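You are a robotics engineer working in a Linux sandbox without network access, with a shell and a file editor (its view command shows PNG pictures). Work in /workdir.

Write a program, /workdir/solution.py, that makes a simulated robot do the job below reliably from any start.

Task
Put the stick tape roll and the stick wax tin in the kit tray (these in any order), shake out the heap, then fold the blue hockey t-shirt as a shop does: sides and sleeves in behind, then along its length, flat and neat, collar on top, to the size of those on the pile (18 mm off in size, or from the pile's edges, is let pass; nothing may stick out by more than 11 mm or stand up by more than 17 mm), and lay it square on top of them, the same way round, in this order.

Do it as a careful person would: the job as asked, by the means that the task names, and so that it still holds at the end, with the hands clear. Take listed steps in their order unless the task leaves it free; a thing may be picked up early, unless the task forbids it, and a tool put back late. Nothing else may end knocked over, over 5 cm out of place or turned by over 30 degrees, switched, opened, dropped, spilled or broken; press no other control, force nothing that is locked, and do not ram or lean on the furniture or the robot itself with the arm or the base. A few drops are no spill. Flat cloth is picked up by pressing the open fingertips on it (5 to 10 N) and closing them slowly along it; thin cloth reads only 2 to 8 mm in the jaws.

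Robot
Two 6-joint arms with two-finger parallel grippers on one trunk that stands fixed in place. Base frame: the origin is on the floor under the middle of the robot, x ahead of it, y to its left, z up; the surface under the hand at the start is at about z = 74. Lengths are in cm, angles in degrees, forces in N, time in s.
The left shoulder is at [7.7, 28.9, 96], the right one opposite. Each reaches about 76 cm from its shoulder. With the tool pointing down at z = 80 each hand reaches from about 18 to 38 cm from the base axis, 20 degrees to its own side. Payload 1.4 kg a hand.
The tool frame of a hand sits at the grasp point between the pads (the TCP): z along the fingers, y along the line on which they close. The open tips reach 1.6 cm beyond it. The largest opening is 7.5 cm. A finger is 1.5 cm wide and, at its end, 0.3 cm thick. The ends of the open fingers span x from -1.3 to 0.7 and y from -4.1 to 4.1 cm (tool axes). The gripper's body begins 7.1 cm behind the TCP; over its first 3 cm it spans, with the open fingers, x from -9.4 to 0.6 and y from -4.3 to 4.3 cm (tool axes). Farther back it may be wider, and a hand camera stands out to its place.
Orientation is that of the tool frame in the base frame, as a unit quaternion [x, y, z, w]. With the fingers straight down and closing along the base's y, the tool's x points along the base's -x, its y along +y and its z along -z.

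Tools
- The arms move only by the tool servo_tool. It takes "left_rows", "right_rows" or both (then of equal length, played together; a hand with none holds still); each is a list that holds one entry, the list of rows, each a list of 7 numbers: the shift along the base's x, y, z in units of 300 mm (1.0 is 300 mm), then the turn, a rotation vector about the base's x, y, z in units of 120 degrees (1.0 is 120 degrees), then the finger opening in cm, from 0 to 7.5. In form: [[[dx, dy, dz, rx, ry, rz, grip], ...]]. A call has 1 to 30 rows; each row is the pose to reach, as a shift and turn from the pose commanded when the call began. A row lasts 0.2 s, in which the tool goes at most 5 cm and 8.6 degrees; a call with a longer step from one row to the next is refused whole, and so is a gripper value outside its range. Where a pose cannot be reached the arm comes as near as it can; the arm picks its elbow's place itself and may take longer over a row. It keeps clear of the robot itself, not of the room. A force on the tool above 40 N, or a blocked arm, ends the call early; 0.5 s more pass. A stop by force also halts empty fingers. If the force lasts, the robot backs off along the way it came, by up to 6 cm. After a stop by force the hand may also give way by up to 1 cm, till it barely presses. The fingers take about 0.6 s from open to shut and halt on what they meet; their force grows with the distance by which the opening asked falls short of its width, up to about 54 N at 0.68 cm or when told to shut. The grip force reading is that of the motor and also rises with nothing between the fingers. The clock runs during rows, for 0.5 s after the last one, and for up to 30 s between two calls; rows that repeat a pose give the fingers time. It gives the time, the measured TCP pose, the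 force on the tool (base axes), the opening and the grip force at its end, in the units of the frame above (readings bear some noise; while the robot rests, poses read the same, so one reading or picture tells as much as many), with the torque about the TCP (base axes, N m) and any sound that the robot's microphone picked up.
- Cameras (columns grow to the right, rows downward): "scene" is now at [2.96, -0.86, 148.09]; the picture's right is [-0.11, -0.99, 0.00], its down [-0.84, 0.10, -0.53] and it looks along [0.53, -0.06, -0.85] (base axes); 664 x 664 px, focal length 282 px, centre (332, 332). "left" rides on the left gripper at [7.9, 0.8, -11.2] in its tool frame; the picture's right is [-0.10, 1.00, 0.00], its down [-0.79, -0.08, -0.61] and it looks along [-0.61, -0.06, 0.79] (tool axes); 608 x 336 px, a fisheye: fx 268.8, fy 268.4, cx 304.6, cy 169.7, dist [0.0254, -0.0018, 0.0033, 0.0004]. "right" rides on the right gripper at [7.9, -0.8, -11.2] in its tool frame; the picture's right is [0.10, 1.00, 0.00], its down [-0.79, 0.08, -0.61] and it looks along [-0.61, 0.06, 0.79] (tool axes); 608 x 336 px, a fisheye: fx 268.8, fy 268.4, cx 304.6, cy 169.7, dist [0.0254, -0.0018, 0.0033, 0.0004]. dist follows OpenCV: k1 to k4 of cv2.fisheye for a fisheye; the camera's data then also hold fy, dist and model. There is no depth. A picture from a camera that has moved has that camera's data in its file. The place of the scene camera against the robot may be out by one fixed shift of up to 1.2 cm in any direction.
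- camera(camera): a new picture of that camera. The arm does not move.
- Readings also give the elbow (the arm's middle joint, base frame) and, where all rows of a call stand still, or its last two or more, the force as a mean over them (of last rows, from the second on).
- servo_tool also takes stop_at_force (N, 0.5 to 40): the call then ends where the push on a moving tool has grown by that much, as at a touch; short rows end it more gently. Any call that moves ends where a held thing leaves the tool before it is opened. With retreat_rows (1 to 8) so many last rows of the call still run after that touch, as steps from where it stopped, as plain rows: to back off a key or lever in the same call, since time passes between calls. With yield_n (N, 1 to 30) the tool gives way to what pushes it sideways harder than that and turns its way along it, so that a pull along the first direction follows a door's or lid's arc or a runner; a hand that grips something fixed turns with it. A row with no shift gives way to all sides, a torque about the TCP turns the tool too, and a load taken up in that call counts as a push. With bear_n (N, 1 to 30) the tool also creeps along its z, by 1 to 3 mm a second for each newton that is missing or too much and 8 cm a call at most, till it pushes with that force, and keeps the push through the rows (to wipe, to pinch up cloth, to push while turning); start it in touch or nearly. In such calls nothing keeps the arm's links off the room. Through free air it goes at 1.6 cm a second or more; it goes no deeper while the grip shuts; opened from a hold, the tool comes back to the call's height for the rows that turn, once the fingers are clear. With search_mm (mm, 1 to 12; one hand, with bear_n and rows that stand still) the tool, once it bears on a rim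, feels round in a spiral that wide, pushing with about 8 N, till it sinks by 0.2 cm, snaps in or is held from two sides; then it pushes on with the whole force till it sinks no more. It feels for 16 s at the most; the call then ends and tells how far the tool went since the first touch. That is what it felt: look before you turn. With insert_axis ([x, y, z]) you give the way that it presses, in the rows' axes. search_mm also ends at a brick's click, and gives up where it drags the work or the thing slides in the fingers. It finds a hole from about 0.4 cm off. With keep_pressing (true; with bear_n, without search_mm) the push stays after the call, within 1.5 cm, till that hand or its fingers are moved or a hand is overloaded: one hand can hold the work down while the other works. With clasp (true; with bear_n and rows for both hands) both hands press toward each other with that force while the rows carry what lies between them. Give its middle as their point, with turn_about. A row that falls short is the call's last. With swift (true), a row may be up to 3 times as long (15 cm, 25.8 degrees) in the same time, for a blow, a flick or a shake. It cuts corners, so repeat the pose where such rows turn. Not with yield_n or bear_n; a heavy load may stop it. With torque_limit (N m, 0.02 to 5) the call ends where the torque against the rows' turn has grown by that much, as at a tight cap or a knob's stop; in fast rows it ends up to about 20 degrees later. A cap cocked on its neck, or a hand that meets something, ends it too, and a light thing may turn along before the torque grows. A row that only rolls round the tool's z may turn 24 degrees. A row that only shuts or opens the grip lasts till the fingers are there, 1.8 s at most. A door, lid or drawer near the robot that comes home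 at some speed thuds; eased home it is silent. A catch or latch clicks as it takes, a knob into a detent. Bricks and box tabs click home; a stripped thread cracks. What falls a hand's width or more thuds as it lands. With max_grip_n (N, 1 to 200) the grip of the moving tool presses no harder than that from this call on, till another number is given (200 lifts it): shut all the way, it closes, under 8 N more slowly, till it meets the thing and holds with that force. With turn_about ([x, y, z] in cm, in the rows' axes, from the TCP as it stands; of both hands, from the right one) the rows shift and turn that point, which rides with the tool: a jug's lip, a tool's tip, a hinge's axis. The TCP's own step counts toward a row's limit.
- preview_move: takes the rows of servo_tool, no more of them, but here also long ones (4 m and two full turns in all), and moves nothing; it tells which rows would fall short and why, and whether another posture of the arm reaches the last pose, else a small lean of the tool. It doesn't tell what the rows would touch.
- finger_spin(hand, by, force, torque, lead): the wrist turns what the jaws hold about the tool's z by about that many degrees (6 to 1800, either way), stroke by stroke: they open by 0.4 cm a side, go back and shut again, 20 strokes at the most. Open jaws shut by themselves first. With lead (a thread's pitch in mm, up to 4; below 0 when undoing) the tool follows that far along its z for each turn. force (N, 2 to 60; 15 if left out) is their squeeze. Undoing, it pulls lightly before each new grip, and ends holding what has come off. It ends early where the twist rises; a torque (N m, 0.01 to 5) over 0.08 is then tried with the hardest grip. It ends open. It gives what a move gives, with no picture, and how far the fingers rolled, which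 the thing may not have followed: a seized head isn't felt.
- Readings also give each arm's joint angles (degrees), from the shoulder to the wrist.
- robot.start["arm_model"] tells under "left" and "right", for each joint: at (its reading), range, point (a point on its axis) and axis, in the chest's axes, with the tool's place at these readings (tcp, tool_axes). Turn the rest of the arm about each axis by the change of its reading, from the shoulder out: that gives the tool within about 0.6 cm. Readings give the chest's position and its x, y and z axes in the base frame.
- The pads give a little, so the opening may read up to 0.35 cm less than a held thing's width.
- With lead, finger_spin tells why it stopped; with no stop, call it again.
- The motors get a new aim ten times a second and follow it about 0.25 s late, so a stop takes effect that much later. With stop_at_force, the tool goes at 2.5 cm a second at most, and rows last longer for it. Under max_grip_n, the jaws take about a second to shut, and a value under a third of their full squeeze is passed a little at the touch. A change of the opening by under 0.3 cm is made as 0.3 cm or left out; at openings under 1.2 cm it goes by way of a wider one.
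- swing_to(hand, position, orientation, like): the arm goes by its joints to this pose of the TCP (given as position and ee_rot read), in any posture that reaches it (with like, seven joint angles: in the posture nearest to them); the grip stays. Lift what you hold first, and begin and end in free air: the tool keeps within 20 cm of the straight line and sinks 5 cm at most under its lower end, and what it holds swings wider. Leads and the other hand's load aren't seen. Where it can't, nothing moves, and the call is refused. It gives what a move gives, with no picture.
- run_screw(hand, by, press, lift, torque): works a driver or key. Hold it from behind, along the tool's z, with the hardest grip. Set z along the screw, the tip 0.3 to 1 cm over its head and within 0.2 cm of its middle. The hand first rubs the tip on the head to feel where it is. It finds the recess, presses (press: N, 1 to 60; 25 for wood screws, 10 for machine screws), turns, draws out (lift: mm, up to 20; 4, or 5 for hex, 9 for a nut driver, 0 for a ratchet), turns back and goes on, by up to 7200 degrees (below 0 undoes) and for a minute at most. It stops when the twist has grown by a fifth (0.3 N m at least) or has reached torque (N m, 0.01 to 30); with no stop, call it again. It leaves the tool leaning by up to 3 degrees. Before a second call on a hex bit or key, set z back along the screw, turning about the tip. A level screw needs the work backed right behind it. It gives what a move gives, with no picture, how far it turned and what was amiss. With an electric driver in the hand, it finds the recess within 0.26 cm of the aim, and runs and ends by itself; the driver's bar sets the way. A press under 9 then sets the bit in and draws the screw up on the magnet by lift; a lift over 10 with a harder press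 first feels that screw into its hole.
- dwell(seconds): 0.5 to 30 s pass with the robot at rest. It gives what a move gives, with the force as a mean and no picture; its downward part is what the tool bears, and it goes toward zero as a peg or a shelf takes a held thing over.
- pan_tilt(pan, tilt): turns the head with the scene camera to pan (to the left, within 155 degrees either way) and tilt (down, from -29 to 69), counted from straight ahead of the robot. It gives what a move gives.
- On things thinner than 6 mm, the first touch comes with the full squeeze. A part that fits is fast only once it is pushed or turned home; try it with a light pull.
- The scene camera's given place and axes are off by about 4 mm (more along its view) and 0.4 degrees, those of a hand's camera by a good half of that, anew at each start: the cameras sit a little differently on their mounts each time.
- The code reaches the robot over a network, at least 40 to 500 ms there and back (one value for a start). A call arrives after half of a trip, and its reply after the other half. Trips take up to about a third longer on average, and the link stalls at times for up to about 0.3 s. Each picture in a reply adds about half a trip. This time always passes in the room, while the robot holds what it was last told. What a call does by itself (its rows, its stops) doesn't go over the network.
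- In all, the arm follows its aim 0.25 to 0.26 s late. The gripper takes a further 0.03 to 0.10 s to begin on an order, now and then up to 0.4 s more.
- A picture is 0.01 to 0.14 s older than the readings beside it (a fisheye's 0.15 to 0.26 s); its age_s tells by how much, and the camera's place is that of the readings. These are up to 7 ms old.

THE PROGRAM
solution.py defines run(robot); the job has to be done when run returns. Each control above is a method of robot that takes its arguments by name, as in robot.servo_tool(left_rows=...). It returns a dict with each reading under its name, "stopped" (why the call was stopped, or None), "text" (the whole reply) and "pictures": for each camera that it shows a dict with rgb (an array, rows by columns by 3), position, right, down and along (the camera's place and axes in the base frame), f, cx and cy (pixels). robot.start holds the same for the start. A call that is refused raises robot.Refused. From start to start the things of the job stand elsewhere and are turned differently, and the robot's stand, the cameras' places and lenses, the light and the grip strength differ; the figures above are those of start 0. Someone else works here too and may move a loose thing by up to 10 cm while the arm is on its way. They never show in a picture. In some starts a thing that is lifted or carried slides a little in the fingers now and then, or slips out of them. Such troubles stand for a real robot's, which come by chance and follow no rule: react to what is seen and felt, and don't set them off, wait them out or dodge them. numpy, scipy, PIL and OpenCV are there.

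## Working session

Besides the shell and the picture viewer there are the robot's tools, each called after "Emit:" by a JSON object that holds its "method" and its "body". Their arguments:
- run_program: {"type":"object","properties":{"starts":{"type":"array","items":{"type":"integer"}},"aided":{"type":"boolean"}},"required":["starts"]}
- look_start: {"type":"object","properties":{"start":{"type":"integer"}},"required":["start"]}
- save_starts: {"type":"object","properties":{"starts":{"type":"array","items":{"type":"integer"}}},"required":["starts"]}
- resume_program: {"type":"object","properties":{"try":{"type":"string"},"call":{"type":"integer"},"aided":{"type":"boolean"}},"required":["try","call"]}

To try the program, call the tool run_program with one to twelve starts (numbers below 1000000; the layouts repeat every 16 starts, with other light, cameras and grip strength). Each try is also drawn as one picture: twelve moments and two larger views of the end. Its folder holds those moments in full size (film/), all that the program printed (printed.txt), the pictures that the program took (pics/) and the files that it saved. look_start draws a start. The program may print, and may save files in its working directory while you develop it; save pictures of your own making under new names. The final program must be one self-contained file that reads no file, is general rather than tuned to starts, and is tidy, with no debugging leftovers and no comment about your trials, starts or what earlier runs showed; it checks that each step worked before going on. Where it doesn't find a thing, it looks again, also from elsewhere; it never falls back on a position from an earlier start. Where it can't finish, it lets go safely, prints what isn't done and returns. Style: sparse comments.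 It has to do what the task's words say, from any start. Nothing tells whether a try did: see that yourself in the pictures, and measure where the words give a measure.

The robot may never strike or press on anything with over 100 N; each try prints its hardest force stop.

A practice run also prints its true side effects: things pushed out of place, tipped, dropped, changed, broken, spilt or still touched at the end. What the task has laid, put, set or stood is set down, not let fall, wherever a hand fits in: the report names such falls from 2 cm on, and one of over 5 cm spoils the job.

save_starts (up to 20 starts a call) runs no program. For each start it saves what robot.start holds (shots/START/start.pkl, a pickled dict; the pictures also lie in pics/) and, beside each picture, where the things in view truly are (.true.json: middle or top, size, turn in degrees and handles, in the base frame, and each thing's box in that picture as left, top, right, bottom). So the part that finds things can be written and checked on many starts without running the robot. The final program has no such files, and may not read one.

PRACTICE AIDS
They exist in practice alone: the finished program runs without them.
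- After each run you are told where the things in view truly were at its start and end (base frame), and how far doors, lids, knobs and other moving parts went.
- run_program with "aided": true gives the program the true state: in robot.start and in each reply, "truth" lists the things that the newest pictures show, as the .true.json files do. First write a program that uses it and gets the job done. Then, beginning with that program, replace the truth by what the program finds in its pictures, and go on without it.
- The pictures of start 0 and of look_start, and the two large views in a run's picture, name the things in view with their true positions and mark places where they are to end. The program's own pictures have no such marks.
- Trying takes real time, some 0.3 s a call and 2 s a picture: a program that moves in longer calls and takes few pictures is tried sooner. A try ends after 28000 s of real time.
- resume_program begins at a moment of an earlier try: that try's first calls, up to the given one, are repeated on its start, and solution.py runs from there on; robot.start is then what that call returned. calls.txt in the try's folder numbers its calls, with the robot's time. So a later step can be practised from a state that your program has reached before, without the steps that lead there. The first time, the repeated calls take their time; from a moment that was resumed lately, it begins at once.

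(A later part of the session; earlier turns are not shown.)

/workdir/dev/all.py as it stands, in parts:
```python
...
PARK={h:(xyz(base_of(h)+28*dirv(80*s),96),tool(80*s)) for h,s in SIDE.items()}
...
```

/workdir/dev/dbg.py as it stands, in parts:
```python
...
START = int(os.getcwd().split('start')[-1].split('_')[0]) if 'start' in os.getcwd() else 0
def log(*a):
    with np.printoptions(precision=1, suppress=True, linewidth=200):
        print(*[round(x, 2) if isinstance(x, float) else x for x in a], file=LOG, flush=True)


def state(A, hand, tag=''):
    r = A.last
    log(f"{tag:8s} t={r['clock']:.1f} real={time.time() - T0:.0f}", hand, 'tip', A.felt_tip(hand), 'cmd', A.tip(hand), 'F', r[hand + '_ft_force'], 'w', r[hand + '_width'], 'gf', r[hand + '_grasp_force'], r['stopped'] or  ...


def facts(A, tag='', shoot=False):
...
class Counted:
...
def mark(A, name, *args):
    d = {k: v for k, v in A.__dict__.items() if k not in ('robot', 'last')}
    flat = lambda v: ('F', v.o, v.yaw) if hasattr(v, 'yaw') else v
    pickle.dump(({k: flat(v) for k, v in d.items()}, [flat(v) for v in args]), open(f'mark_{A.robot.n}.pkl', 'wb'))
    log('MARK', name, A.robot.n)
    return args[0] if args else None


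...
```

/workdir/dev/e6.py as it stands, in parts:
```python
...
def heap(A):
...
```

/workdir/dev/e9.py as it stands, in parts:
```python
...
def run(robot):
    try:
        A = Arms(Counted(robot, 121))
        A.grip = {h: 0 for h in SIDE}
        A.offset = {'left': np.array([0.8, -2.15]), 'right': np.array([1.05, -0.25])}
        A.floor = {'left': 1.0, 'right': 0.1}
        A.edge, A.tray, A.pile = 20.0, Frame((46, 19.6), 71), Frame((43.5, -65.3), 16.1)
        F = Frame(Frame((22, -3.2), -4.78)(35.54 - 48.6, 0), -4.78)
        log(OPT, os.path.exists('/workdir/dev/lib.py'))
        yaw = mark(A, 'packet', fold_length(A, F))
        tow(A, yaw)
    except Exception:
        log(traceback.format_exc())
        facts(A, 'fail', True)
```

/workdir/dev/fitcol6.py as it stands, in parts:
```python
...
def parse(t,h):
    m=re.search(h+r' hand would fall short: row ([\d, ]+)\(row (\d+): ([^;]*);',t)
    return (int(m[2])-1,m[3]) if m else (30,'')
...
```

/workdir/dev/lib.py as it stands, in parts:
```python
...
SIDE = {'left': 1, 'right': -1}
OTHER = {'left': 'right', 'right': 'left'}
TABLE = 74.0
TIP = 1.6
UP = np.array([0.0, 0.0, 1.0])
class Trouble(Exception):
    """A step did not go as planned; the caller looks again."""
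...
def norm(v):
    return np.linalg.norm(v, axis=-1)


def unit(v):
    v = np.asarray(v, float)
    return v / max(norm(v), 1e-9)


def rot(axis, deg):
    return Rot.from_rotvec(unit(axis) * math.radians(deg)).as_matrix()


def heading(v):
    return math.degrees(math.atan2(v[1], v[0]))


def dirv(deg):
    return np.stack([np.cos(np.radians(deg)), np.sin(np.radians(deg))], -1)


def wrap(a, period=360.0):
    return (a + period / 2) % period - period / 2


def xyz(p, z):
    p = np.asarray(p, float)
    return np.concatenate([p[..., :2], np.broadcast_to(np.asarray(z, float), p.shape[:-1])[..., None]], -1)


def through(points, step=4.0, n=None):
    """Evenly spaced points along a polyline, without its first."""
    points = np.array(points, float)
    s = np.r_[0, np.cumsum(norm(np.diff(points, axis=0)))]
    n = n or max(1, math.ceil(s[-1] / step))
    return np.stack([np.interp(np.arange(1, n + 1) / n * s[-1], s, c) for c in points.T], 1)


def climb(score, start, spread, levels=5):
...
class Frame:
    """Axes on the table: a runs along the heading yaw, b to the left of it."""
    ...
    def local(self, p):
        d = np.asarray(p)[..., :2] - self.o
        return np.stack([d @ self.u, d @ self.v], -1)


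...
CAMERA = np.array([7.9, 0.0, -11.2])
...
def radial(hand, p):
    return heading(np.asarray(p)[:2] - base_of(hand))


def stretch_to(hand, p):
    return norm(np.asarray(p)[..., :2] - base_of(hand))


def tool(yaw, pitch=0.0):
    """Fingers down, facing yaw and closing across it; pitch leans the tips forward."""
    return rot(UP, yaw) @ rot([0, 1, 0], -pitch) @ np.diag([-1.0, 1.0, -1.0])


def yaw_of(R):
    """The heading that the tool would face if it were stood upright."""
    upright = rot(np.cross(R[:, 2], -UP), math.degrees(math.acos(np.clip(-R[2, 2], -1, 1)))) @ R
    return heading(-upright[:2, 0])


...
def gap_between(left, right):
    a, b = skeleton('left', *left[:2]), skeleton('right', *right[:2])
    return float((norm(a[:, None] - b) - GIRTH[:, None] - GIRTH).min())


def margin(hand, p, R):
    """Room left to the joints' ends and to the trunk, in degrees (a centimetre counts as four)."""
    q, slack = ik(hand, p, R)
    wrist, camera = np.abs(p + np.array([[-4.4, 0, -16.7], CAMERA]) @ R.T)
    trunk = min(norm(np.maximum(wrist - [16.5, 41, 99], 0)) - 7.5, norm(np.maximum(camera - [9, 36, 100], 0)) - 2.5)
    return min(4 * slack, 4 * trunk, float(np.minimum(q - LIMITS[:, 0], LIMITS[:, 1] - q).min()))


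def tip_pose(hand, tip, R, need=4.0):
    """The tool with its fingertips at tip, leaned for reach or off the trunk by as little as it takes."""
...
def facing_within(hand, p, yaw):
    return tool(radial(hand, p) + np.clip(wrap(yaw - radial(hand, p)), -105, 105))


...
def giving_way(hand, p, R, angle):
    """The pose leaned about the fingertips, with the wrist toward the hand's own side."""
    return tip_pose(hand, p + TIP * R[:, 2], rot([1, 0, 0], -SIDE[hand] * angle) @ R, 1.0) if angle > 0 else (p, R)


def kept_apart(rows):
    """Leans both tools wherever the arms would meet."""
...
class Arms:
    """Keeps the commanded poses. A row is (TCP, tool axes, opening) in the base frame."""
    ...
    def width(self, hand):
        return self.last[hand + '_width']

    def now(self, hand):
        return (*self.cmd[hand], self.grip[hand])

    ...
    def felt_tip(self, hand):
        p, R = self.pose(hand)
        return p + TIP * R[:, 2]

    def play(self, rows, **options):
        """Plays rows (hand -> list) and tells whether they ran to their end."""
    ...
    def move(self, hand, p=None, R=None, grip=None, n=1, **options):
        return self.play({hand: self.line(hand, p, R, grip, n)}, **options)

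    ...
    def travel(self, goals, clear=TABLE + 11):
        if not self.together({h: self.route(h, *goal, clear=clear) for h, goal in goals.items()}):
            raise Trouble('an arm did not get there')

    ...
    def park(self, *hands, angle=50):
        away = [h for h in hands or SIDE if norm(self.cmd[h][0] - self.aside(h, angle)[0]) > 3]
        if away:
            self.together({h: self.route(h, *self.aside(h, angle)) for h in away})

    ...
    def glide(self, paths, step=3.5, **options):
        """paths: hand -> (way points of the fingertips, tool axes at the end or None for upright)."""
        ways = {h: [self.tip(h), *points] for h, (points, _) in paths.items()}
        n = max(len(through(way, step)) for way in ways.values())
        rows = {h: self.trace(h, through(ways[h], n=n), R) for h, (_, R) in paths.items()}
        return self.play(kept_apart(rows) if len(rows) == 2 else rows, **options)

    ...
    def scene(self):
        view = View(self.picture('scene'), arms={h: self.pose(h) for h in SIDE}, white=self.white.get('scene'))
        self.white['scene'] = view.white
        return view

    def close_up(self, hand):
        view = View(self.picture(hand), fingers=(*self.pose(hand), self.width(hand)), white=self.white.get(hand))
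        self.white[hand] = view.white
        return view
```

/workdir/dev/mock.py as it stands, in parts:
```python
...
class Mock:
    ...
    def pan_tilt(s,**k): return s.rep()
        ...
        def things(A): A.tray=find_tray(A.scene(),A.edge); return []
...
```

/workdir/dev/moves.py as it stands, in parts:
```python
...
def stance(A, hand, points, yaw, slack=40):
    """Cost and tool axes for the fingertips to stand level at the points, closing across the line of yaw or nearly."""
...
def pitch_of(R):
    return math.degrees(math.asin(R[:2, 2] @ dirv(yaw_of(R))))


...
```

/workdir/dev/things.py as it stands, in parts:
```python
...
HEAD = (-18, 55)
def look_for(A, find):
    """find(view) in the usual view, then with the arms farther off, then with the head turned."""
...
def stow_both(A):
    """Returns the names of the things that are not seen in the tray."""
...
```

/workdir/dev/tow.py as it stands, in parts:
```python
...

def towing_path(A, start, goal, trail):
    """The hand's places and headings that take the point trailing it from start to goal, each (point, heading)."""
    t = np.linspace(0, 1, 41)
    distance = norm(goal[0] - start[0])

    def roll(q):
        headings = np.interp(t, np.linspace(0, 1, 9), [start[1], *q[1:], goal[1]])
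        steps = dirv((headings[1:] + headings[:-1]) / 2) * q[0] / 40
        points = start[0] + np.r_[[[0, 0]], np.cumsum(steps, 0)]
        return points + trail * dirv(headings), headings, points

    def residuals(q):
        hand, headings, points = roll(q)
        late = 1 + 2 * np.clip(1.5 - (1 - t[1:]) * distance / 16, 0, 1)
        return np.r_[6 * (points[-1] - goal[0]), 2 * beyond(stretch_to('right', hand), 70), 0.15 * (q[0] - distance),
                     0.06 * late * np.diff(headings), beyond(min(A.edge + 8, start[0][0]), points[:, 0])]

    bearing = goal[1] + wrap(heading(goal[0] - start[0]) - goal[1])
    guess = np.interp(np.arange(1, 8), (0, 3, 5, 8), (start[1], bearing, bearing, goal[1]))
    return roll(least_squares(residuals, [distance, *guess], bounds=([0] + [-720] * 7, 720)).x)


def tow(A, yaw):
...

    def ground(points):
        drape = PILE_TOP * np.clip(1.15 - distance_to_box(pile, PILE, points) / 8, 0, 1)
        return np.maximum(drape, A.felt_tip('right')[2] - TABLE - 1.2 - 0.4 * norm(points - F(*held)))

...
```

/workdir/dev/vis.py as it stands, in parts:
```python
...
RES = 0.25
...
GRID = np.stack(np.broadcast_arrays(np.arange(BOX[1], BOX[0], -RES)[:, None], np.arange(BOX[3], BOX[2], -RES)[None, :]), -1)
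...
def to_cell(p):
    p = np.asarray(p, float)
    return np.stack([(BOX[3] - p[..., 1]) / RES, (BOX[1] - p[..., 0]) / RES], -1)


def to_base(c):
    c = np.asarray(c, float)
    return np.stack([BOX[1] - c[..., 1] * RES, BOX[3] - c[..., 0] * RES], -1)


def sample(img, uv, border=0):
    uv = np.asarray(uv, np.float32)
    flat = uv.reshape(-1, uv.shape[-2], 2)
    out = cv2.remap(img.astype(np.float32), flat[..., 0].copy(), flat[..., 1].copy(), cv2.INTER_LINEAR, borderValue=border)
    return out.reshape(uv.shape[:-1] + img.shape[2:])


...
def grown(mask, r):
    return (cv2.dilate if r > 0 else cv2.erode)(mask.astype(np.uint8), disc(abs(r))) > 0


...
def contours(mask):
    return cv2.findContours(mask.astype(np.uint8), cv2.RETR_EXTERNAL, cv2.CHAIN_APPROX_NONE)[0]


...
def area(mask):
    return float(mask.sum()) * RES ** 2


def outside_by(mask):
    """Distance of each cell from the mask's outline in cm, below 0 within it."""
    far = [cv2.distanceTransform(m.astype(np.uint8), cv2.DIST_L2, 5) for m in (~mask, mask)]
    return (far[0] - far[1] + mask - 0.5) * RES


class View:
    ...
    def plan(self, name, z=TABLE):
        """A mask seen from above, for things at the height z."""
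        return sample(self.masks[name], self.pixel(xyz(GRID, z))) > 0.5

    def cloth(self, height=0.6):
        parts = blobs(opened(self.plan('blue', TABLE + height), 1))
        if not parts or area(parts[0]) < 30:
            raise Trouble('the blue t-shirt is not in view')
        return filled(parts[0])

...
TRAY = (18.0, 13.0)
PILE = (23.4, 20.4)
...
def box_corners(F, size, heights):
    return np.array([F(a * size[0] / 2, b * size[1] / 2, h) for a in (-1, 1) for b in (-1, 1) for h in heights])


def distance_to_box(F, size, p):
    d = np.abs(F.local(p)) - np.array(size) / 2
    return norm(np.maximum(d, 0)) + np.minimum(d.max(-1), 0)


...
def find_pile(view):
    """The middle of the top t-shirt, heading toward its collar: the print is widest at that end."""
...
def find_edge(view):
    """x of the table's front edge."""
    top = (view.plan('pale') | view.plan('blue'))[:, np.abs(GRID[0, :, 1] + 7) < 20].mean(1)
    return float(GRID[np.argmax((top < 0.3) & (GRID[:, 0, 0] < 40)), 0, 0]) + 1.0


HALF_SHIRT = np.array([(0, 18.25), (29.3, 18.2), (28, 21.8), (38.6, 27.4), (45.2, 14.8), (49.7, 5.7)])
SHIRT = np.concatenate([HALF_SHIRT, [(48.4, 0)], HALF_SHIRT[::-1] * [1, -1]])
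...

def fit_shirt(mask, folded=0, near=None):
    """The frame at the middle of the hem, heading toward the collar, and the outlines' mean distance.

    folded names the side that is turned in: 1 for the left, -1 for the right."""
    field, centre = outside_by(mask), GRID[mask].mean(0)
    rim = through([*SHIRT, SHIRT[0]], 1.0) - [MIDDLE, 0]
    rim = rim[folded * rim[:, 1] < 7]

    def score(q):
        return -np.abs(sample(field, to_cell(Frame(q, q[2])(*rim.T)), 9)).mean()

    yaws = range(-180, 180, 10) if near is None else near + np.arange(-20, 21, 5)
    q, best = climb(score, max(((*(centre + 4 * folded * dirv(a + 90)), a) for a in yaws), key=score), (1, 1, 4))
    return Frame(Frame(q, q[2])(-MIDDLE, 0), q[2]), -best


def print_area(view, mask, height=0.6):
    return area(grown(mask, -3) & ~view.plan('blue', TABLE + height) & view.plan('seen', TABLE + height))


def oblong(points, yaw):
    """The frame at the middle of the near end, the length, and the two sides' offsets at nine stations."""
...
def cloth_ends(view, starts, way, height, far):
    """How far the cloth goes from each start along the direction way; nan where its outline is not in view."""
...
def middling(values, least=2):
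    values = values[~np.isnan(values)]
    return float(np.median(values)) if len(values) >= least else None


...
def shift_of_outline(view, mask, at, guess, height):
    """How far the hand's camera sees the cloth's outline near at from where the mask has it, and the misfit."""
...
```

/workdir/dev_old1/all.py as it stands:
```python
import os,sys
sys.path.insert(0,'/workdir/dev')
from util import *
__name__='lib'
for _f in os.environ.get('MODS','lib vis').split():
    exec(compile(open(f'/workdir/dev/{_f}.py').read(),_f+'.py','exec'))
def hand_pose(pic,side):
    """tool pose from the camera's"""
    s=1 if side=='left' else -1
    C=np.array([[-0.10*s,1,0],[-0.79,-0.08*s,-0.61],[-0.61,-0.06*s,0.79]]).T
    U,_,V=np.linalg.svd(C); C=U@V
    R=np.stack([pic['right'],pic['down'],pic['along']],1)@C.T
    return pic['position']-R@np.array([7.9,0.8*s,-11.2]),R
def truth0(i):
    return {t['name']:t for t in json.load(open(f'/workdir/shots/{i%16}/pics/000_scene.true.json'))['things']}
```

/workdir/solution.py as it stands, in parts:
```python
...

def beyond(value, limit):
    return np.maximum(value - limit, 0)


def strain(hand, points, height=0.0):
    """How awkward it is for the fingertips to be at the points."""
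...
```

View /workdir/v/a.png

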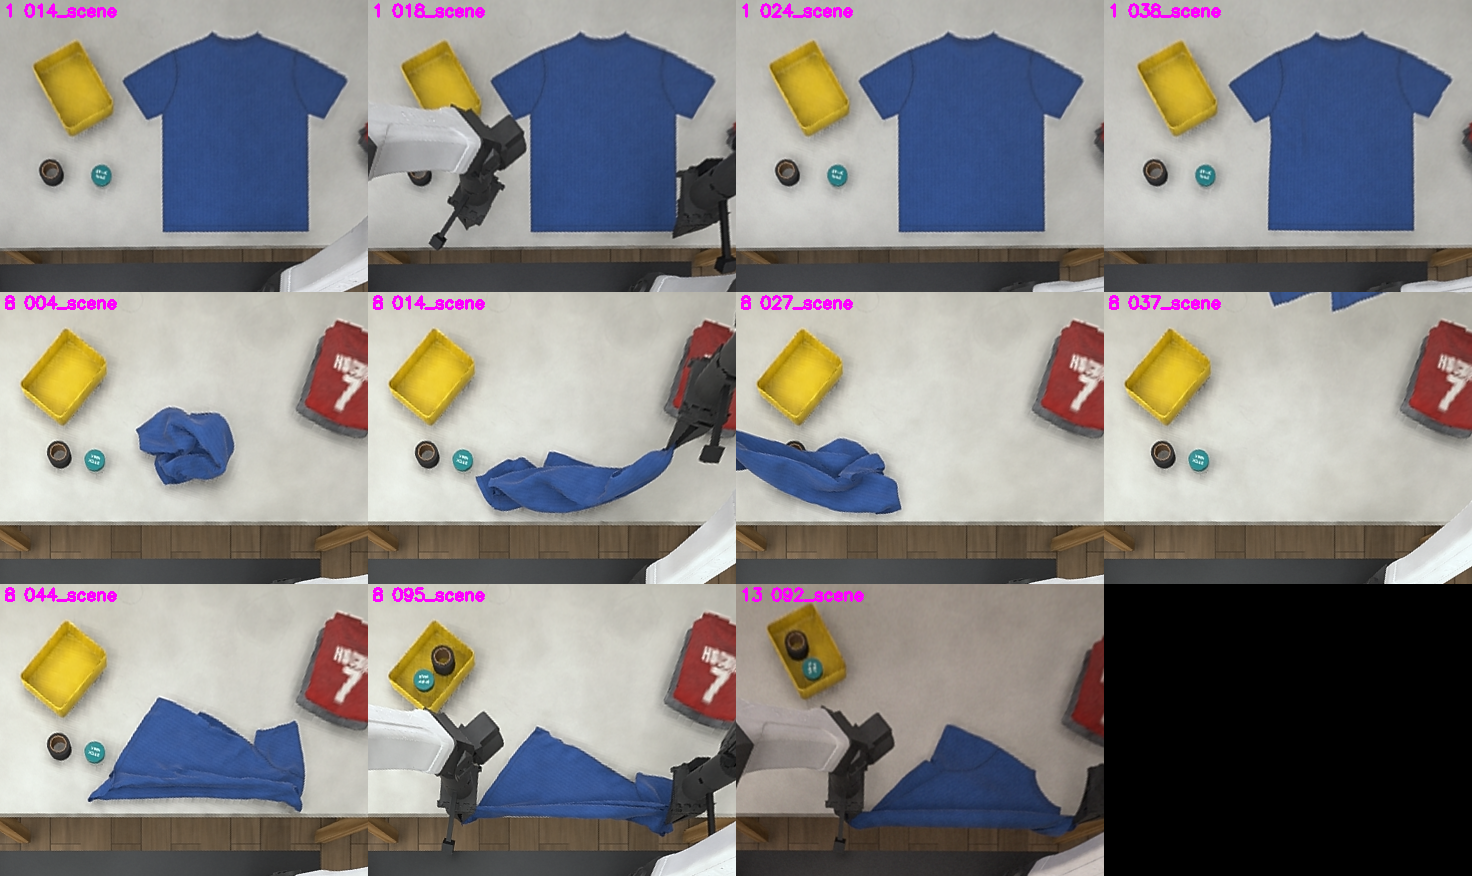

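```bash
cd /workdir; python3 - <<'E'
import re
p='dev/lib.py'; s=open(p).read()
s=s.replace("""    trunk = min(norm(np.maximum(wrist - [16.5, 41, 99], 0)) - 7.5, norm(np.maximum(camera - [9, 36, 100], 0)) - 2.5)
""","""    trunk = min(norm(np.maximum(point - box, 0)) - radius for point, box, radius in
                ((wrist, (16.5, 41, 99), 7.5), (camera, (9, 36, 100), 2.5), (camera, (16.5, 14, 86), 3.5)))
""")
open(p,'w').write(s)
E
cat > /tmp/t1.py <<'E'
import os; os.environ['MODS']='lib vis things moves fold dbg'
exec(open('/workdir/dev/all.py').read())
class A: offset={h:np.zeros(2) for h in SIDE}; tray=None; cmd=dict(PARK)
for name,hands in (('left far',SIDE),('right far',{'left':-1,'right':1})):
    print(name)
    for y in range(-30,31,6):
        G=Frame((40.5,y+46.4),-90); A.cmd=dict(PARK); out=[]
        for h in sorted(hands,key=lambda h:hands[h]):
            s=hands[h]; p=G(46.4,s*9.5); c,R=stance(A,h,p,G.yaw-s*32,20)
            out.append((h,None if R is None else (round(c),round(yaw_of(R)),round(pitch_of(R)))))
            if R is not None: A.cmd[h]=giving_way(h,xyz(p,TABLE+3.6),tool(yaw_of(R)),28)
        res=[]
        for z in (8,3):
            rows=kept_apart({h:[(*tip_pose(h,G(46.4,s*8.3,z),tool(-s*5*0)),0)] for h,s in hands.items()})
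            res.append((round(gap_between(rows['left'][0],rows['right'][0]),1),[ (round(margin(h,*rows[h][0][:2])),round(math.degrees(math.acos(-rows[h][0][1][2,2])))) for h in SIDE]))
        print(y,out,res)
E
python3 /tmp/t1.py
```

```text
left far
-30 [('right', (-24, -58, 0)), ('left', None)] [(2.7, [(5, 62), (42, 0)]), (2.7, [(4, 62), (38, 0)])]
-24 [('right', (-23, -58, 0)), ('left', None)] [(3.6, [(15, 54), (42, 8)]), (3.4, [(12, 52), (38, 8)])]
-18 [('right', (-22, -58, 0)), ('left', None)] [(3.3, [(19, 46), (39, 12)]), (3.3, [(20, 46), (29, 12)])]
-12 [('right', (-21, 122, 0)), ('left', None)] [(2.5, [(21, 37), (32, 12)]), (2.4, [(20, 35), (20, 12)])]
-6 [('right', (-22, 122, 0)), ('left', (45, -102, 37))] [(2.6, [(21, 31), (32, 16)]), (2.5, [(21, 29), (20, 16)])]
0 [('right', (-23, 122, 0)), ('left', (15, 68, -6))] [(3.5, [(25, 29), (31, 20)]), (3.4, [(25, 27), (19, 20)])]
6 [('right', (-23, 122, 0)), ('left', (-21, 58, 0))] [(3.3, [(19, 22), (31, 20)]), (3.4, [(19, 21), (19, 20)])]
12 [('right', (-19, 122, 6)), ('left', (-22, 58, 0))] [(3.8, [(18, 20), (29, 22)]), (3.3, [(21, 20), (19, 20)])]
18 [('right', (-1, 122, 29)), ('left', (-23, 58, 0))] [(2.2, [(17, 8), (19, 21)]), (3.2, [(22, 12), (13, 23)])]
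24 [('right', (17, 112, 40)), ('left', (-23, 58, 0))] [(3.0, [(19, 4), (11, 28)]), (3.0, [(23, 4), (13, 28)])]
30 [('right', None), ('left', (-24, 58, 0))] [(4.0, [(20, 0), (4, 36)]), (4.0, [(24, 0), (6, 36)])]
right far
-30 [('left', (5, -58, 43)), ('right', (-24, 58, 0))] [(4.0, [(4, 36), (20, 0)]), (4.0, [(6, 36), (24, 0)])]
-24 [('left', (-3, -58, 33)), ('right', (-21, 58, 0))] [(3.0, [(11, 28), (19, 4)]), (3.0, [(13, 28), (23, 4)])]
-18 [('left', (-15, -58, 18)), ('right', (-25, 58, 0))] [(2.2, [(19, 21), (17, 8)]), (3.2, [(13, 23), (22, 12)])]
-12 [('left', (-25, -58, 6)), ('right', (-22, 58, 6))] [(3.8, [(29, 22), (18, 20)]), (3.3, [(19, 20), (21, 20)])]
-6 [('left', (-30, -58, 0)), ('right', (-17, 58, 12))] [(3.3, [(31, 20), (19, 22)]), (3.4, [(19, 20), (19, 21)])]
0 [('left', (-29, -58, 0)), ('right', (-6, 58, 18))] [(3.5, [(31, 20), (25, 29)]), (3.4, [(19, 20), (25, 27)])]
6 [('left', (-29, -58, 0)), ('right', (3, 58, 24))] [(2.6, [(32, 16), (21, 31)]), (2.5, [(20, 16), (21, 29)])]
12 [('left', (-28, -58, 0)), ('right', (6, 58, 33))] [(2.5, [(32, 12), (21, 37)]), (2.4, [(20, 12), (20, 35)])]
18 [('left', (-27, -58, 0)), ('right', (23, 58, 40))] [(3.3, [(39, 12), (19, 46)]), (3.3, [(29, 12), (20, 46)])]
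24 [('left', (-26, -58, 0)), ('right', None)] [(3.6, [(42, 8), (15, 54)]), (3.4, [(38, 8), (12, 52)])]
30 [('left', (-24, -58, 0)), ('right', None)] [(2.7, [(42, 0), (5, 62)]), (2.7, [(38, 0), (4, 62)])]
```

```bash
cd /workdir; cp -r dev dev_old2; python3 - <<'E'
def sub(p,a,b,n=1):
    s=open(p).read(); assert s.count(a)>=1,(p,a); open(p,'w').write(s.replace(a,b) if n==0 else s.replace(a,b,n))
# ---- vis
sub('dev/vis.py','''def fit_shirt(mask, folded=0, near=None):''','''def fit_shirt(mask, folded=0, near=None, seen=True):''')
sub('dev/vis.py','''    field, centre = outside_by(mask), GRID[mask].mean(0)
    rim = through([*SHIRT''','''    field, centre = np.where(seen, outside_by(mask), 0.5), GRID[mask].mean(0)
    rim = through([*SHIRT''')
sub('dev/vis.py','''def print_area(''','''def corners_of(mask):
    """Where the outline juts out, the sharpest first."""
    rim = max(contours(mask), key=len)[:, 0]
    share = cv2.GaussianBlur(mask.astype(np.float32), (0, 0), 1.8 / RES)[rim[:, 1], rim[:, 0]]
    rim, found = to_base(rim), []
    for i in np.argsort(share):
        if share[i] < 0.44 and share[i] <= share[norm(rim - rim[i]) < 2].min() and all(norm(rim[i] - p) > 3 for p in found):
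            found.append(rim[i])
    return found


def inward_at(mask, p):
    return unit(GRID[mask & (norm(GRID - p) < 5)].mean(0) - p)


def free_sides(mask, seen, held=()):
    """Stretches of the outline that run from a hem corner by the armpit to a sleeve's tip: (misfit, corner, tip)."""
    field, corners, found = outside_by(mask), corners_of(mask), []
    model = through(HALF_SHIRT[:5], 1.0)[3:-9] - HALF_SHIRT[0]
    inner = through([(6, 15), (32, 15), (35.5, 22.5)], 2.0) - HALF_SHIRT[0]
    for hem, tip, s in ((hem, tip, s) for hem in (*corners, *held) for tip in corners for s in (1, -1)):
        reach = (HALF_SHIRT[3] - HALF_SHIRT[0]) * [1, s]
        F, scale = Frame(hem, heading(tip - hem) - heading(reach)), norm(tip - hem) / norm(reach)
        if 0.78 < scale < 1.08:
            on, within = (to_cell(F(*(points * [scale, s * scale]).T)) for points in (model, inner))
            off = np.where(sample(seen, on) > 0.5, np.minimum(np.abs(sample(field, on, 9)), 4), 1.0)
            hollow = np.clip(sample(field, within, 9) + 1, 0, 4) * sample(seen, within)
            found.append((float(off.mean() + hollow.mean() + 2 * beyond(0.93, scale)), hem, tip))
    return sorted(found, key=lambda f: f[0])


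def print_area(''')
sub('dev/lib.py','''def xyz(p, z):''','''def beyond(value, limit):
    return np.maximum(value - limit, 0)


def xyz(p, z):''')
sub('dev/fold.py','''def beyond(value, limit):
    return np.maximum(value - limit, 0)


''','')
E
cat > dev/moves.py <<'E'


# ---------------------------------------------------------------- handling cloth

HOVER = 2.8
PITCHES = (0, 6, -6, 12, -12, 18, -18, 24, 29, 33, 37, 40, 43)


def can_stand(A, hand, p, R, spare=0.0):
    """Whether the fingertips can come down at p, and spare cm farther out."""
    at = xyz(p + A.offset[hand], TABLE) - TIP * R[:, 2]
    camera = at + R @ CAMERA
    if A.tray and camera[2] < TABLE + 7 and distance_to_box(A.tray, TRAY, camera) < 3.5:
        return False
    return all(margin(hand, at + d, R) >= 2.5 for d in (xyz(spare * dirv(radial(hand, at)), 0), HOVER * UP - [1.4, 0, 0]))


def stance(A, hand, points, yaw, slack=40, turn=0.0, both_ways=True):
    """Cost and tool axes for the fingertips to stand level at the points, closing across the line of yaw or nearly."""
    points, found = np.reshape(points, (-1, 2)), [(math.inf, None)]
    for off in range(-slack, slack + 1, 10):
        for facing in (yaw + off, yaw + off + 180)[:1 + both_ways]:
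            turned = abs(wrap(facing + turn / 2 - radial(hand, points.mean(0))))
            for pitch, spare in ((pitch, spare) for spare in (2.0, 0.7) for pitch in PITCHES if turned < 112):
                stands = [(p, tool(facing + t, pitch)) for p, t in zip(points, np.linspace(0, turn, len(points)))]
                if all(can_stand(A, hand, p, R, spare) for p, R in stands):
                    gap = min(gap_between(**{**A.cmd, hand: (xyz(p + A.offset[hand], TABLE) - TIP * R[:, 2], R)}) for p, R in stands)
                    cost = abs(off) * min(1, 45 / slack) ** 2 + 0.8 * abs(pitch) + 0.1 * turned - 15 * spare + 20 * max(3 - gap, 0)
                    found.append((cost, stands[0][1]))
                    break
    return min(found, key=lambda f: f[0])


def pitch_of(R):
    return math.degrees(math.asin(R[:2, 2] @ dirv(yaw_of(R))))


def sight(A, hand, p, R, mask, height):
    """Learns how far from the scene camera's places the hand finds the cloth. A low view tells little about distance."""
    shift, misfit = shift_of_outline(A.close_up(hand), mask, p, A.offset[hand], height + A.floor[hand])
    log('  outline', hand, 'at', p, 'was', A.offset[hand], 'now', shift, 'misfit', misfit, 'pitch', pitch_of(R), 'yaw', yaw_of(R))  # DEV
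    if misfit < 0.9 and norm(shift) < 6:
        facing = dirv(yaw_of(R))
        A.offset[hand] = shift + facing * (facing @ (A.offset[hand] - shift)) * np.clip((pitch_of(R) - 10) / 45, 0, 0.65)
    elif height < 0.5:
        raise Trouble('the t-shirt is not where it was')


def touch(A, hand, p, R, opening, mask=None, thick=0.3, force=6, tilt=0):
    """Sets the open fingertips on the cloth; with a mask, the hand's camera corrects the place first."""
    if R is None:
        raise Trouble('the cloth is out of reach')
    over = xyz(p + A.offset[hand], TABLE + thick + HOVER) - TIP * R[:, 2]
    if norm(over - A.cmd[hand][0]) < 6:
        A.move(hand, over, R, opening, n=2)
    else:
        A.travel({hand: (over, R, opening)}, clear=TABLE + 10 + 2 * thick)
    if mask is not None:
        sight(A, hand, p, R, mask, thick)
    steeper = (tool(yaw_of(R), pitch) for pitch in np.arange(pitch_of(R), 47, 2))
    R = rot(xyz(dirv(yaw_of(R)), 0), tilt) @ next((R2 for R2 in steeper if can_stand(A, hand, p, R2, 1.2)), R)
    aim = xyz(p + A.offset[hand] - 1.8 * R[:2, 2], TABLE + A.floor[hand] + 0.6)
    low = A.tip(hand) + aim - A.felt_tip(hand) - TIP * R[:, 2]
    before = A.last[hand + '_ft_force'][2]
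    A.play({hand: [(low + lift * UP, R, opening) for lift in (1.2 + thick, 0.6, 0)]})
    for _ in range(3):
        A.play({hand: [A.now(hand)] * 4}, bear_n=force)
        if A.last[hand + '_ft_force'][2] - before > 0.4 * force:
            break
    A.floor[hand] = float(np.clip(A.felt_tip(hand)[2] - TABLE - 0.2, -0.3, 1.2))
    state(A, hand, 'touch'); log('    off aim', (A.felt_tip(hand) - aim))  # DEV


def holds(A, hand):
    return A.grip[hand] == 0 and 0.03 < A.width(hand) < 2.5


def pinch(A, hand, p, yaw, inward, mask, opening=2.6, thick=0.3, **leeway):
    """Pinches the cloth at p; after a miss, farther in, wider and tilted. Returns the point that the inner finger took."""
    usual = A.offset[hand]
    for force, tilt in ((6, 0), (8, 5), (8, -5), (10, 0)):
        R = stance(A, hand, p, yaw, **leeway)[1]
        touch(A, hand, p, R, opening, mask, thick, force, tilt)
        at, R = A.cmd[hand]
        openings = [*np.arange(opening - 0.6, 1.25, -0.6), 0, 0]
        A.play({hand: [(at + 0.02 * (-1) ** i * UP, R, g) for i, g in enumerate(openings)]}, bear_n=force)
        if A.width(hand) > 1.2:
            A.move(hand, grip=0, n=3)
        state(A, hand, 'closed' if holds(A, hand) else f'MISS{tilt}')  # DEV
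        if holds(A, hand):
            A.offset[hand] = (A.offset[hand] + usual) / 2
            return p + R[:2, 1] * np.sign(R[:2, 1] @ inward) * opening / 2
        A.move(hand, grip=opening)
        p, opening = p + inward, opening + 0.4
    raise Trouble('the cloth does not come up in the fingers')


def make_way(A, hand, shift=(0, 0)):
    """Raises what the hand holds a little and leans the wrist out of the other arm's way."""
    p, R = A.cmd[hand]
    A.move(hand, *giving_way(hand, p + xyz(shift, 2.0), tool(yaw_of(R)), 28), n=3)


def check_hold(A, hands):
    if not all(holds(A, h) for h in hands):
        raise Trouble('the cloth has slipped from the fingers')


def carry(A, paths, step=3.5, **options):
    if not A.glide(paths, step, **options):
        if max(norm(A.felt_tip(h) - points[-1]) for h, (points, _) in paths.items()) > 3.5:
            raise Trouble('the move with the cloth was cut short')
    check_hold(A, paths)


def nudge(A, shifts, step=1.5):
    carry(A, {h: ([A.tip(h) + shift], A.cmd[h][1]) for h, shift in shifts.items()}, step)


def to_height(A, hand, height):
    return UP * (TABLE + A.floor[hand] + height - A.felt_tip(hand)[2])


def let_go(A, onward, opening=2.5):
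    """Opens, strokes on along the given shifts to uncurl the cloth's end, and lifts."""
    rows = {}
    for h, shift in onward.items():
        tip, R = A.tip(h), A.cmd[h][1]
        way = [tip + xyz(shift, 0) * k + UP * z for k, z in ((0.5, 0.1), (1, 0.4), (1.2, 3), (1.2, 7))]
        rows[h] = [(*A.cmd[h], opening)] + [(*tip_pose(h, p, R, 1.0), opening) for p in way]
    A.play(kept_apart(rows) if len(rows) == 2 else rows)


def set_down(A, hands, height=3.0):
    if hands:
        A.glide({h: ([A.tip(h) + UP * min(to_height(A, h, height)[2], -0.1)], A.cmd[h][1]) for h in hands})
        let_go(A, {h: (0, 0) for h in hands}, 4.0)


def slide(A, points, turn=0.0):
    """Presses on the folded cloth at the first point and draws it over the table through the others."""
    yaw = heading(points[1] - points[0]) + 90 * bool(turn)
    options = {h: stance(A, h, [points[0], *through(points, n=3)], yaw, 30, turn) for h in SIDE}
    hand = min(options, key=lambda h: options[h][0])
    touch(A, hand, points[0], options[hand][1], 7.0, force=4)
    (at, R), way = A.cmd[hand], through([*points, points[-1] + 1.5 * unit(points[-1] - points[-2])], 1.8) - points[0]
    for part in np.array_split(np.arange(len(way)), math.ceil(len(way) / 28)):
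        A.play({hand: [(at + xyz(way[i], 0), rot(UP, turn * (i + 1) / len(way)) @ R, 7.0) for i in part]}, bear_n=4)
    state(A, hand, 'slid'); log('    wanted', points[-1] + A.offset[hand])  # DEV
    A.play({hand: [(*tip_pose(hand, A.tip(hand) + z * UP, A.cmd[hand][1], 1.0), 7.0) for z in (2, 6)]})
E
cat > dev/fold.py <<'E'


# ---------------------------------------------------------------- where to fold

HALF = {'left': 9.7, 'right': 10.1}
HELD = {'left': (1.6, 15.4), 'right': (33.8, 21.9)}
LENGTH = 48.6


def strain(hand, points, height=0.0, facing=None):
    """How awkward it is for the fingertips to be at the points."""
    points = np.reshape(points, (-1, 2))
    if facing is not None:
        height -= 0.13 * beyond(abs(wrap(facing - radial(hand, points[0]), 180)), 15)
    far = stretch_to(hand, points)
    over = beyond(far, 58 + height)
    return float((over + 0.5 * over ** 2 + 4 * beyond(22 + 0.4 * np.clip(far - 44, 0, 16), points[:, 0])).sum())


def crowding(A, points, room):
    short = [beyond(room, distance_to_box(box, size, points).min()) for box, size in ((A.tray, TRAY), (A.pile, PILE)) if box]
    return float(sum(3 * s + 1.5 * s ** 2 for s in short))


def side_cost(A, G, s, spare=0.0):
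    """For taking up the side s of the t-shirt at G: the left hand has the hem corner, the right the cuff."""
    hem, cuff = G(1.5 - spare, s * 16.7), G(33.2, s * 23.1)
    return (strain('left', hem, -5) + strain('right', cuff, 1.5) + 6 * beyond(A.edge + 1.5, min(hem[0], cuff[0]))
            + crowding(A, np.array([hem, cuff]), 5))


def turned_in_cost(G, s):
    return sum(strain(h, G(a, s * (2 * HALF[h] - b - 1.5)), 3) for h, (a, b) in HELD.items())


def shoulder_sides(G):
    """The side of the strip that each hand takes. When it lies across, the right hand has the farther one."""
    return SIDE if G.yaw > -55 else {'left': -1, 'right': 1}


def shoulder_pull(A, G):
    """How far the strip at G has to slide toward its hem for both hands to reach its shoulders, and at what cost."""
    def cost(pull):
        corners = {h: (G(46.4 - pull, s * 9.5), G.yaw - s * 32) for h, s in shoulder_sides(G).items()}
        return (sum(strain(h, p, -1, facing) + 6 * beyond(A.edge + 1, p[0]) for h, (p, facing) in corners.items())
                + beyond(A.edge - 13, G(-pull, 0)[0]) ** 1.5 + 0.15 * pull)

    pull = min(range(0, 45, 2), key=cost)
    return pull, cost(pull)


def rolling_place(A, G):
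    """How far along its length the strip at G has to move for the last fold, and at what cost."""
    def cost(ahead):
        hands = sum(strain(h, G(ahead + 44, s * 8.3), 12 + 6 * math.sin(math.radians(G.yaw))) + strain(h, G(ahead + 5, s * 8.3), 2)
                    for h, s in shoulder_sides(G).items())
        return hands + 0.6 * (beyond(A.edge + 0.5, G(ahead, np.array([-10, 10]))[:, 0]) ** 1.5).sum() + 0.03 * ahead

    ahead = min(range(-40, 36, 2), key=cost)
    return ahead, cost(ahead)


def strip_cost(A, G):
    pull, awkward = shoulder_pull(A, G)
    rim = np.concatenate([G(np.arange(-pull, 52, 3.0), b) for b in (-10.4, 10.4)])
    return awkward + rolling_place(A, G)[1] + crowding(A, rim, 2.5)


def swung(G, turn):
    return Frame(Frame(G(12, 0), G.yaw + turn)(-12, 0), G.yaw + turn)


def strip_swing(A, G):
    """By how much the strip's collar end has to swing to the left first, and at what cost."""
    return min(((turn, strip_cost(A, swung(G, turn)) + 12 * (turn > 0) + 0.2 * turn) for turn in (0, *range(15, int(10 - G.yaw), 10))),
               key=lambda t: t[1])


def best_frame(cost, starts):
    def score(q):
        return -cost(Frame(q, q[2]))

    q, value = max((climb(score, q, (2, 3, 4), 3) for q in sorted(starts, key=score)[-2:]), key=lambda f: f[1])
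    return Frame(q, q[2]), -value


def place_for_folding(A, F):
    """Where to draw the open t-shirt by its left side, so that all the folds are within reach."""
    def cost(G):
        return (strain('right', G(33.8, 19.4), 13) + turned_in_cost(G, 1) + side_cost(A, G, -1, 1.0) + turned_in_cost(G, -1)
                + strip_cost(A, G) + 6 * beyond(A.edge + 0.5, G(0, 10)[0]) + 0.1 * norm(G.o - F.o) + 0.25 * abs(G.yaw - F.yaw))

    return best_frame(cost, [(A.edge + x, y, yaw) for x in (2, 5, 8) for y in range(-16, 5, 4) for yaw in (-24, -16, -8, 0)])


def place_for_laying(A):
    """Where to lay the shaken t-shirt, its collar to the right."""
    def cost(G):
        near = G(np.array([0, LENGTH]), -10.2)[:, 0]
        rim = G(*through(HALF_SHIRT, 3.0).T)
        return (side_cost(A, G, 1) + 0.25 * crowding(A, rim, 1.0) + 0.3 * min(strip_cost(A, G), 90) + 0.3 * abs(G.yaw + 90)
                + (2.5 * beyond(max(A.edge + 1, 26), near) ** 1.5 + beyond(near, A.edge + 2)).sum())

    return best_frame(cost, [(max(A.edge, 25) + 11, y, -90) for y in range(-12, 24, 4)])


# ---------------------------------------------------------------- folding

def make_room(A, F, mask):
    """Draws the open t-shirt to the right if its left cuff is out of reach."""
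    def cost(G):
        return side_cost(A, G, 1) + 0.4 * norm(G.o - F.o) + crowding(A, G(*(HALF_SHIRT * [1, -1]).T), 1.5)

    G = min((Frame(F(-back, -right), F.yaw) for right in range(14) for back in range(right // 3 + 1)), key=cost)
    log('room', G.o - F.o, cost(F), cost(G))  # DEV
    if cost(F) - cost(G) < 6:
        return False
    way = unit(F.local(G.o))
    pinch(A, 'right', F(25.3 - 16.7 * way[0] / way[1], -16.7), F.yaw, 0.6 * F.v, mask)
    carry(A, {'right': ([A.tip('right') + xyz((G.o - F.o) * k, 1.2) for k in (0.2, 1)], A.cmd['right'][1])}, 1.5)
    let_go(A, {'right': -2 * F.v})
    return True


def take_side(A, F, mask, s):
    """Returns the points of the t-shirt that the hands hold, as (a, distance from the middle line)."""
    cuff = Frame(F(32.6, s * 24.23), F.yaw + s * 28)
    seam = [p for p in F(np.arange(1.5, 10), np.full(9, s * 16.7)) if p[0] > A.edge + 0.5]
    corner = next((p for p in seam if stance(A, 'left', p - 0.5, F.yaw + s * 25, 50)[1] is not None), F(10, s * 16.7))
    held = {'left': pinch(A, 'left', corner, F.yaw + s * 25, 0.3 * F.u - 0.5 * s * F.v, mask, slack=50)}
    make_way(A, 'left', -s * F.v)
    held['right'] = pinch(A, 'right', cuff(0, -s * 1.3), cuff.yaw, -0.6 * s * cuff.v, mask)
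    return {h: F.local(p) * [1, s] for h, p in held.items()}


def turn_in(A, G, s, held, aim):
    """Folds the held side over, the hands' cameras telling how wide the flap is."""
    paths = {}
    for (h, (a, b)), slant in zip(held.items(), (20, 28)):
        first, crest = A.tip(h), 1.7 + 0.58 * (b - HALF[h])
        end = G(a + 0.4, s * (2 * aim[h] - b + 2.7), 2.6 + A.floor[h]) + xyz(A.offset[h], 0)
        arch = [xyz(first + (end - first) * t, max(TABLE + A.floor[h] + crest * k, first[2] * (t < 0.6)))
                for t, k in ((0.1, 0.5), (0.28, 0.9), (0.5, 1), (0.78, 0.72))]
        paths[h] = ([*arch, end], facing_within(h, end, G.yaw - s * slant))
    carry(A, paths, 3.0)
    facts(A, 'held', True)  # DEV
    for look in range(2):
        shifts = {}
        for h, (a, b) in held.items():
            view, tip, z = A.close_up(h), A.felt_tip(h)[:2], 0.6 + A.floor[h]
            flap = middling(cloth_ends(view, tip + np.arange(-5, 4.1)[:, None] * G.u, s * G.v, z, b - 3))
            wide = 0.75 * (look == 0) if flap is None else b - 1.5 - flap - aim[h]
            if h == 'left':
                hem = middling(cloth_ends(view, tip - s * np.arange(2.5, 6)[:, None] * G.v, -G.u, z - 0.3, 8))
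                along = 0.0 if hem is None else np.clip(a + 0.4 - hem, -3, 3)
            log('  flap', h, 'held', a, b, 'flap', flap, 'wide', wide, 'hem', hem)  # DEV
            shifts[h] = xyz(along * G.u - s * G.v * np.clip(1.8 * wide, -3, 6), 0) + to_height(A, h, 2.0)
        if look and max(map(norm, shifts.values())) < 1.0:
            break
        nudge(A, shifts)
    let_go(A, {h: -2.5 * s * G.v for h in SIDE})
    return G


def fold_first_side(A, view, mask, F):
    if make_room(A, F, mask):
        return F
    G, cost = place_for_folding(A, F)
    log('place', G.o, G.yaw, cost, shoulder_pull(A, G))  # DEV
    held = take_side(A, F, mask, 1)
    ends = {h: G(a, b - 0.22 * z, z) + xyz(A.offset[h], 0) for (h, (a, b)), z in zip(held.items(), (4.0, 11.5))}
    carry(A, {h: ([xyz(0.8 * A.tip(h) + 0.2 * end, end[2]), end], tool(G.yaw)) for h, end in ends.items()}, 2.0)
    facts(A, 'drawn', True)  # DEV
    return turn_in(A, G, 1, held, {'left': HALF['left'] - 1.0, 'right': HALF['right'] - 0.3})


def fold_line(view, F, s):
    """How far the cloth goes to the side s at the hem and at the sleeves."""
    return [middling(cloth_ends(view, F(a, 0 * a), s * F.v, 0.8, 32)) for a in (np.arange(1.5, 12), np.arange(28.0, 44))]


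def fold_second_side(A, view, mask, F):
    """Makes up for what the first fold is too wide or too narrow."""
    s = min((1, -1), key=lambda s: fold_line(view, F, s)[1] or 99)
    aim = {h: HALF[h] - 0.3 * (h == 'left') + np.clip(HALF[h] - (first or HALF[h]), -2.0, 2.0) for h, first in zip(SIDE, fold_line(view, F, s))}
    log('   first', cloth_ends(view, F(np.arange(1.5, 48, 3), np.zeros(16)), s * F.v, 0.8, 22), aim)  # DEV
    return turn_in(A, F, -s, take_side(A, F, mask, -s), aim)


def fold_strip(A, view, mask, F):
    """Moves the strip if it has to, or else folds it along its length."""
    turn, pull = strip_swing(A, F)[0], shoulder_pull(A, F)[0]
    log('pull', pull, 'turn', turn, strip_cost(A, F), rolling_place(A, F))  # DEV
    if turn:
        slide(A, [swung(F, t)(38, 0) for t in np.linspace(0, turn, 10)], turn)
        return swung(F, turn)
    if pull > 3:
        a = next((a for a in range(6 + pull // 3, 44) if F(a - pull, 0)[0] > max(A.edge + 2.5, 24)), 44)
        slide(A, [F(a, 0), F(a - pull, 0)])
        return F
    points = GRID[mask]
    for h, s in shoulder_sides(F).items():
        out = dirv(F.yaw + s * 58)
        corner = points[np.argsort(points @ out)[-6:]].mean(0)
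        pinch(A, h, corner - OPT.get('inset', 1.6) * out, F.yaw - s * 32, -0.6 * out, mask, OPT.get('corner', 3.0), 0.9, slack=20)
        if h == 'left' and s < 0:
            make_way(A, h)
    return roll_over(A, F)


def roll_over(A, F):
    """Draws the strip into place and rolls its upper half over the lower, low enough to keep the sleeves in."""
    sides = shoulder_sides(F)
    a, b = np.array([F.local(A.felt_tip(h) - xyz(A.offset[h], 0)) for h in SIDE]).T
    span, yaws = abs(b[0] - b[1]) / 2 - 0.2, {h: yaw_of(A.cmd[h][1]) for h in SIDE}

    def over(G, way, face=85):
        return {h: ([G(a, s * span, z + A.floor[h]) + xyz(A.offset[h], 0) for a, z in way],
                    facing_within(h, G(way[-1][0], s * span), yaws[h] + wrap(G.yaw - s * face - yaws[h], 180))) for h, s in sides.items()}

    draw = max(rolling_place(A, Frame(F(0, b.mean()), F.yaw))[0], 1)
    H = Frame(F(draw, b.mean()), F.yaw)
    carry(A, over(H, [(a.mean() - draw + 1, 3), (44, 8)], 32), 2.5)
    points = GRID[A.scene().cloth()]
    along = H.local(points)[:, 0]
    seen, _, sides_seen = oblong(points[(along > 4) & (along < 22)], F.yaw)
    facts(A, 'ahead'); log('HEM', 'draw', draw, H.o, seen.o, seen.yaw, 'span', span, '\n', sides_seen.T)  # DEV
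    if abs(seen.yaw - F.yaw) < 14 and abs(H.local(seen.o)[1]) < 6 and np.diff(sides_seen).min() > 17:
        H = Frame(seen(-4, 0), seen.yaw)
    carry(A, over(H, [(35, 7.5), (24, 7.5)]), 3.5)
    carry(A, over(H, [(15, 8), (9, 7.5)]), 3.5)
    for look in range(2):
        to_hem, to_side = {}, {}
        for h, s in sides.items():
            view, tip, z = A.close_up(h), A.felt_tip(h)[:2], 0.6 + A.floor[h]
            hem = middling(cloth_ends(view, tip - s * np.arange(0.0, 4)[:, None] * H.v, -H.u, z, 15))
            to_hem[h] = H.local(tip - A.offset[h])[0] if hem is None else hem
            to_side[s] = middling(cloth_ends(view, tip - (to_hem[h] - np.arange(0.7, 3, 0.5))[:, None] * H.u, s * H.v, z, 6))
            log('  sights', h, hem, to_side[s], H.local(tip - A.offset[h]))  # DEV
        sideways = 0.0 if None in to_side.values() else np.clip((to_side[1] - to_side[-1]) / 2, -2.5, 2.5)
        if look: break  # DEV
        ends = {h: A.tip(h) + xyz(H.u * (OPT.get('short', 5.0) - to_hem[h]) + H.v * sideways, 0) for h in SIDE}
        carry(A, {h: ([end, end + to_height(A, h, 2.8)], A.cmd[h][1]) for h, end in ends.items()}, 1.5)
    facts(A, 'down', True)  # DEV
    let_go(A, {h: -OPT.get('brush', 2.5) * H.u for h in SIDE})
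    return Frame(H(24, 0), H.yaw + 180)
E
cat > dev/heap.py <<'E'


# ---------------------------------------------------------------- shaking out

BY_THE_TIP = {'left': (1.7, 15.4), 'right': (37.7, 24.0)}


def shake(A, hands):
    A.play({h: [(A.cmd[h][0] - 9 * k * UP, A.cmd[h][1], 0) for k in (1, 1, 0, 0, 1, 1, 0, 0, 0, 0)] for h in hands}, swift=True)
    check_hold(A, hands)


def rising(start, top):
    return [xyz((start + top) / 2, 0.25 * start[2] + 0.75 * top[2]), top]


def draw_out(A, hand, height=14):
    """Lifts the t-shirt in one hand, shakes it, and trails it over the table toward that hand's own side."""
    s, x = SIDE[hand], max(A.edge + 11, 36)
    clear = next((y for y in range(-14, 16) if A.tray and distance_to_box(A.tray, TRAY, (x, y)) < 9), 16)
    top = np.array([x, min(-4 - 20 * s, clear), TABLE + 60])
    end = top + (-1, s * (68 - height), height - 60)
    A.park(OTHER[hand])
    carry(A, {hand: (rising(A.tip(hand), top), tool(radial(hand, top)))}, 4.5)
    shake(A, [hand])
    carry(A, {hand: (rising(top, end), tool(radial(hand, end)))}, 4.0)


def take_corner(A, hand, mask, corner, yaw=None, opening=3.6, thick=0.8):
    inward = inward_at(mask, corner)
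    p = corner + (1.0 + 0.4 * opening) * inward
    if yaw is None:
        return pinch(A, hand, p, heading(inward), 1.2 * inward, mask, opening, thick, slack=90)
    return pinch(A, hand, p, yaw, 0.8 * inward, mask, opening, thick, slack=80, both_ways=False)


def reaches(A, hand, mask, corner):
    p = corner + 2.5 * inward_at(mask, corner)
    return (p[0] > A.edge + 1 and crowding(A, p, 3) == 0 and stance(A, hand, p, radial(hand, p), 30)[1] is not None)


def take_tail(A, hand):
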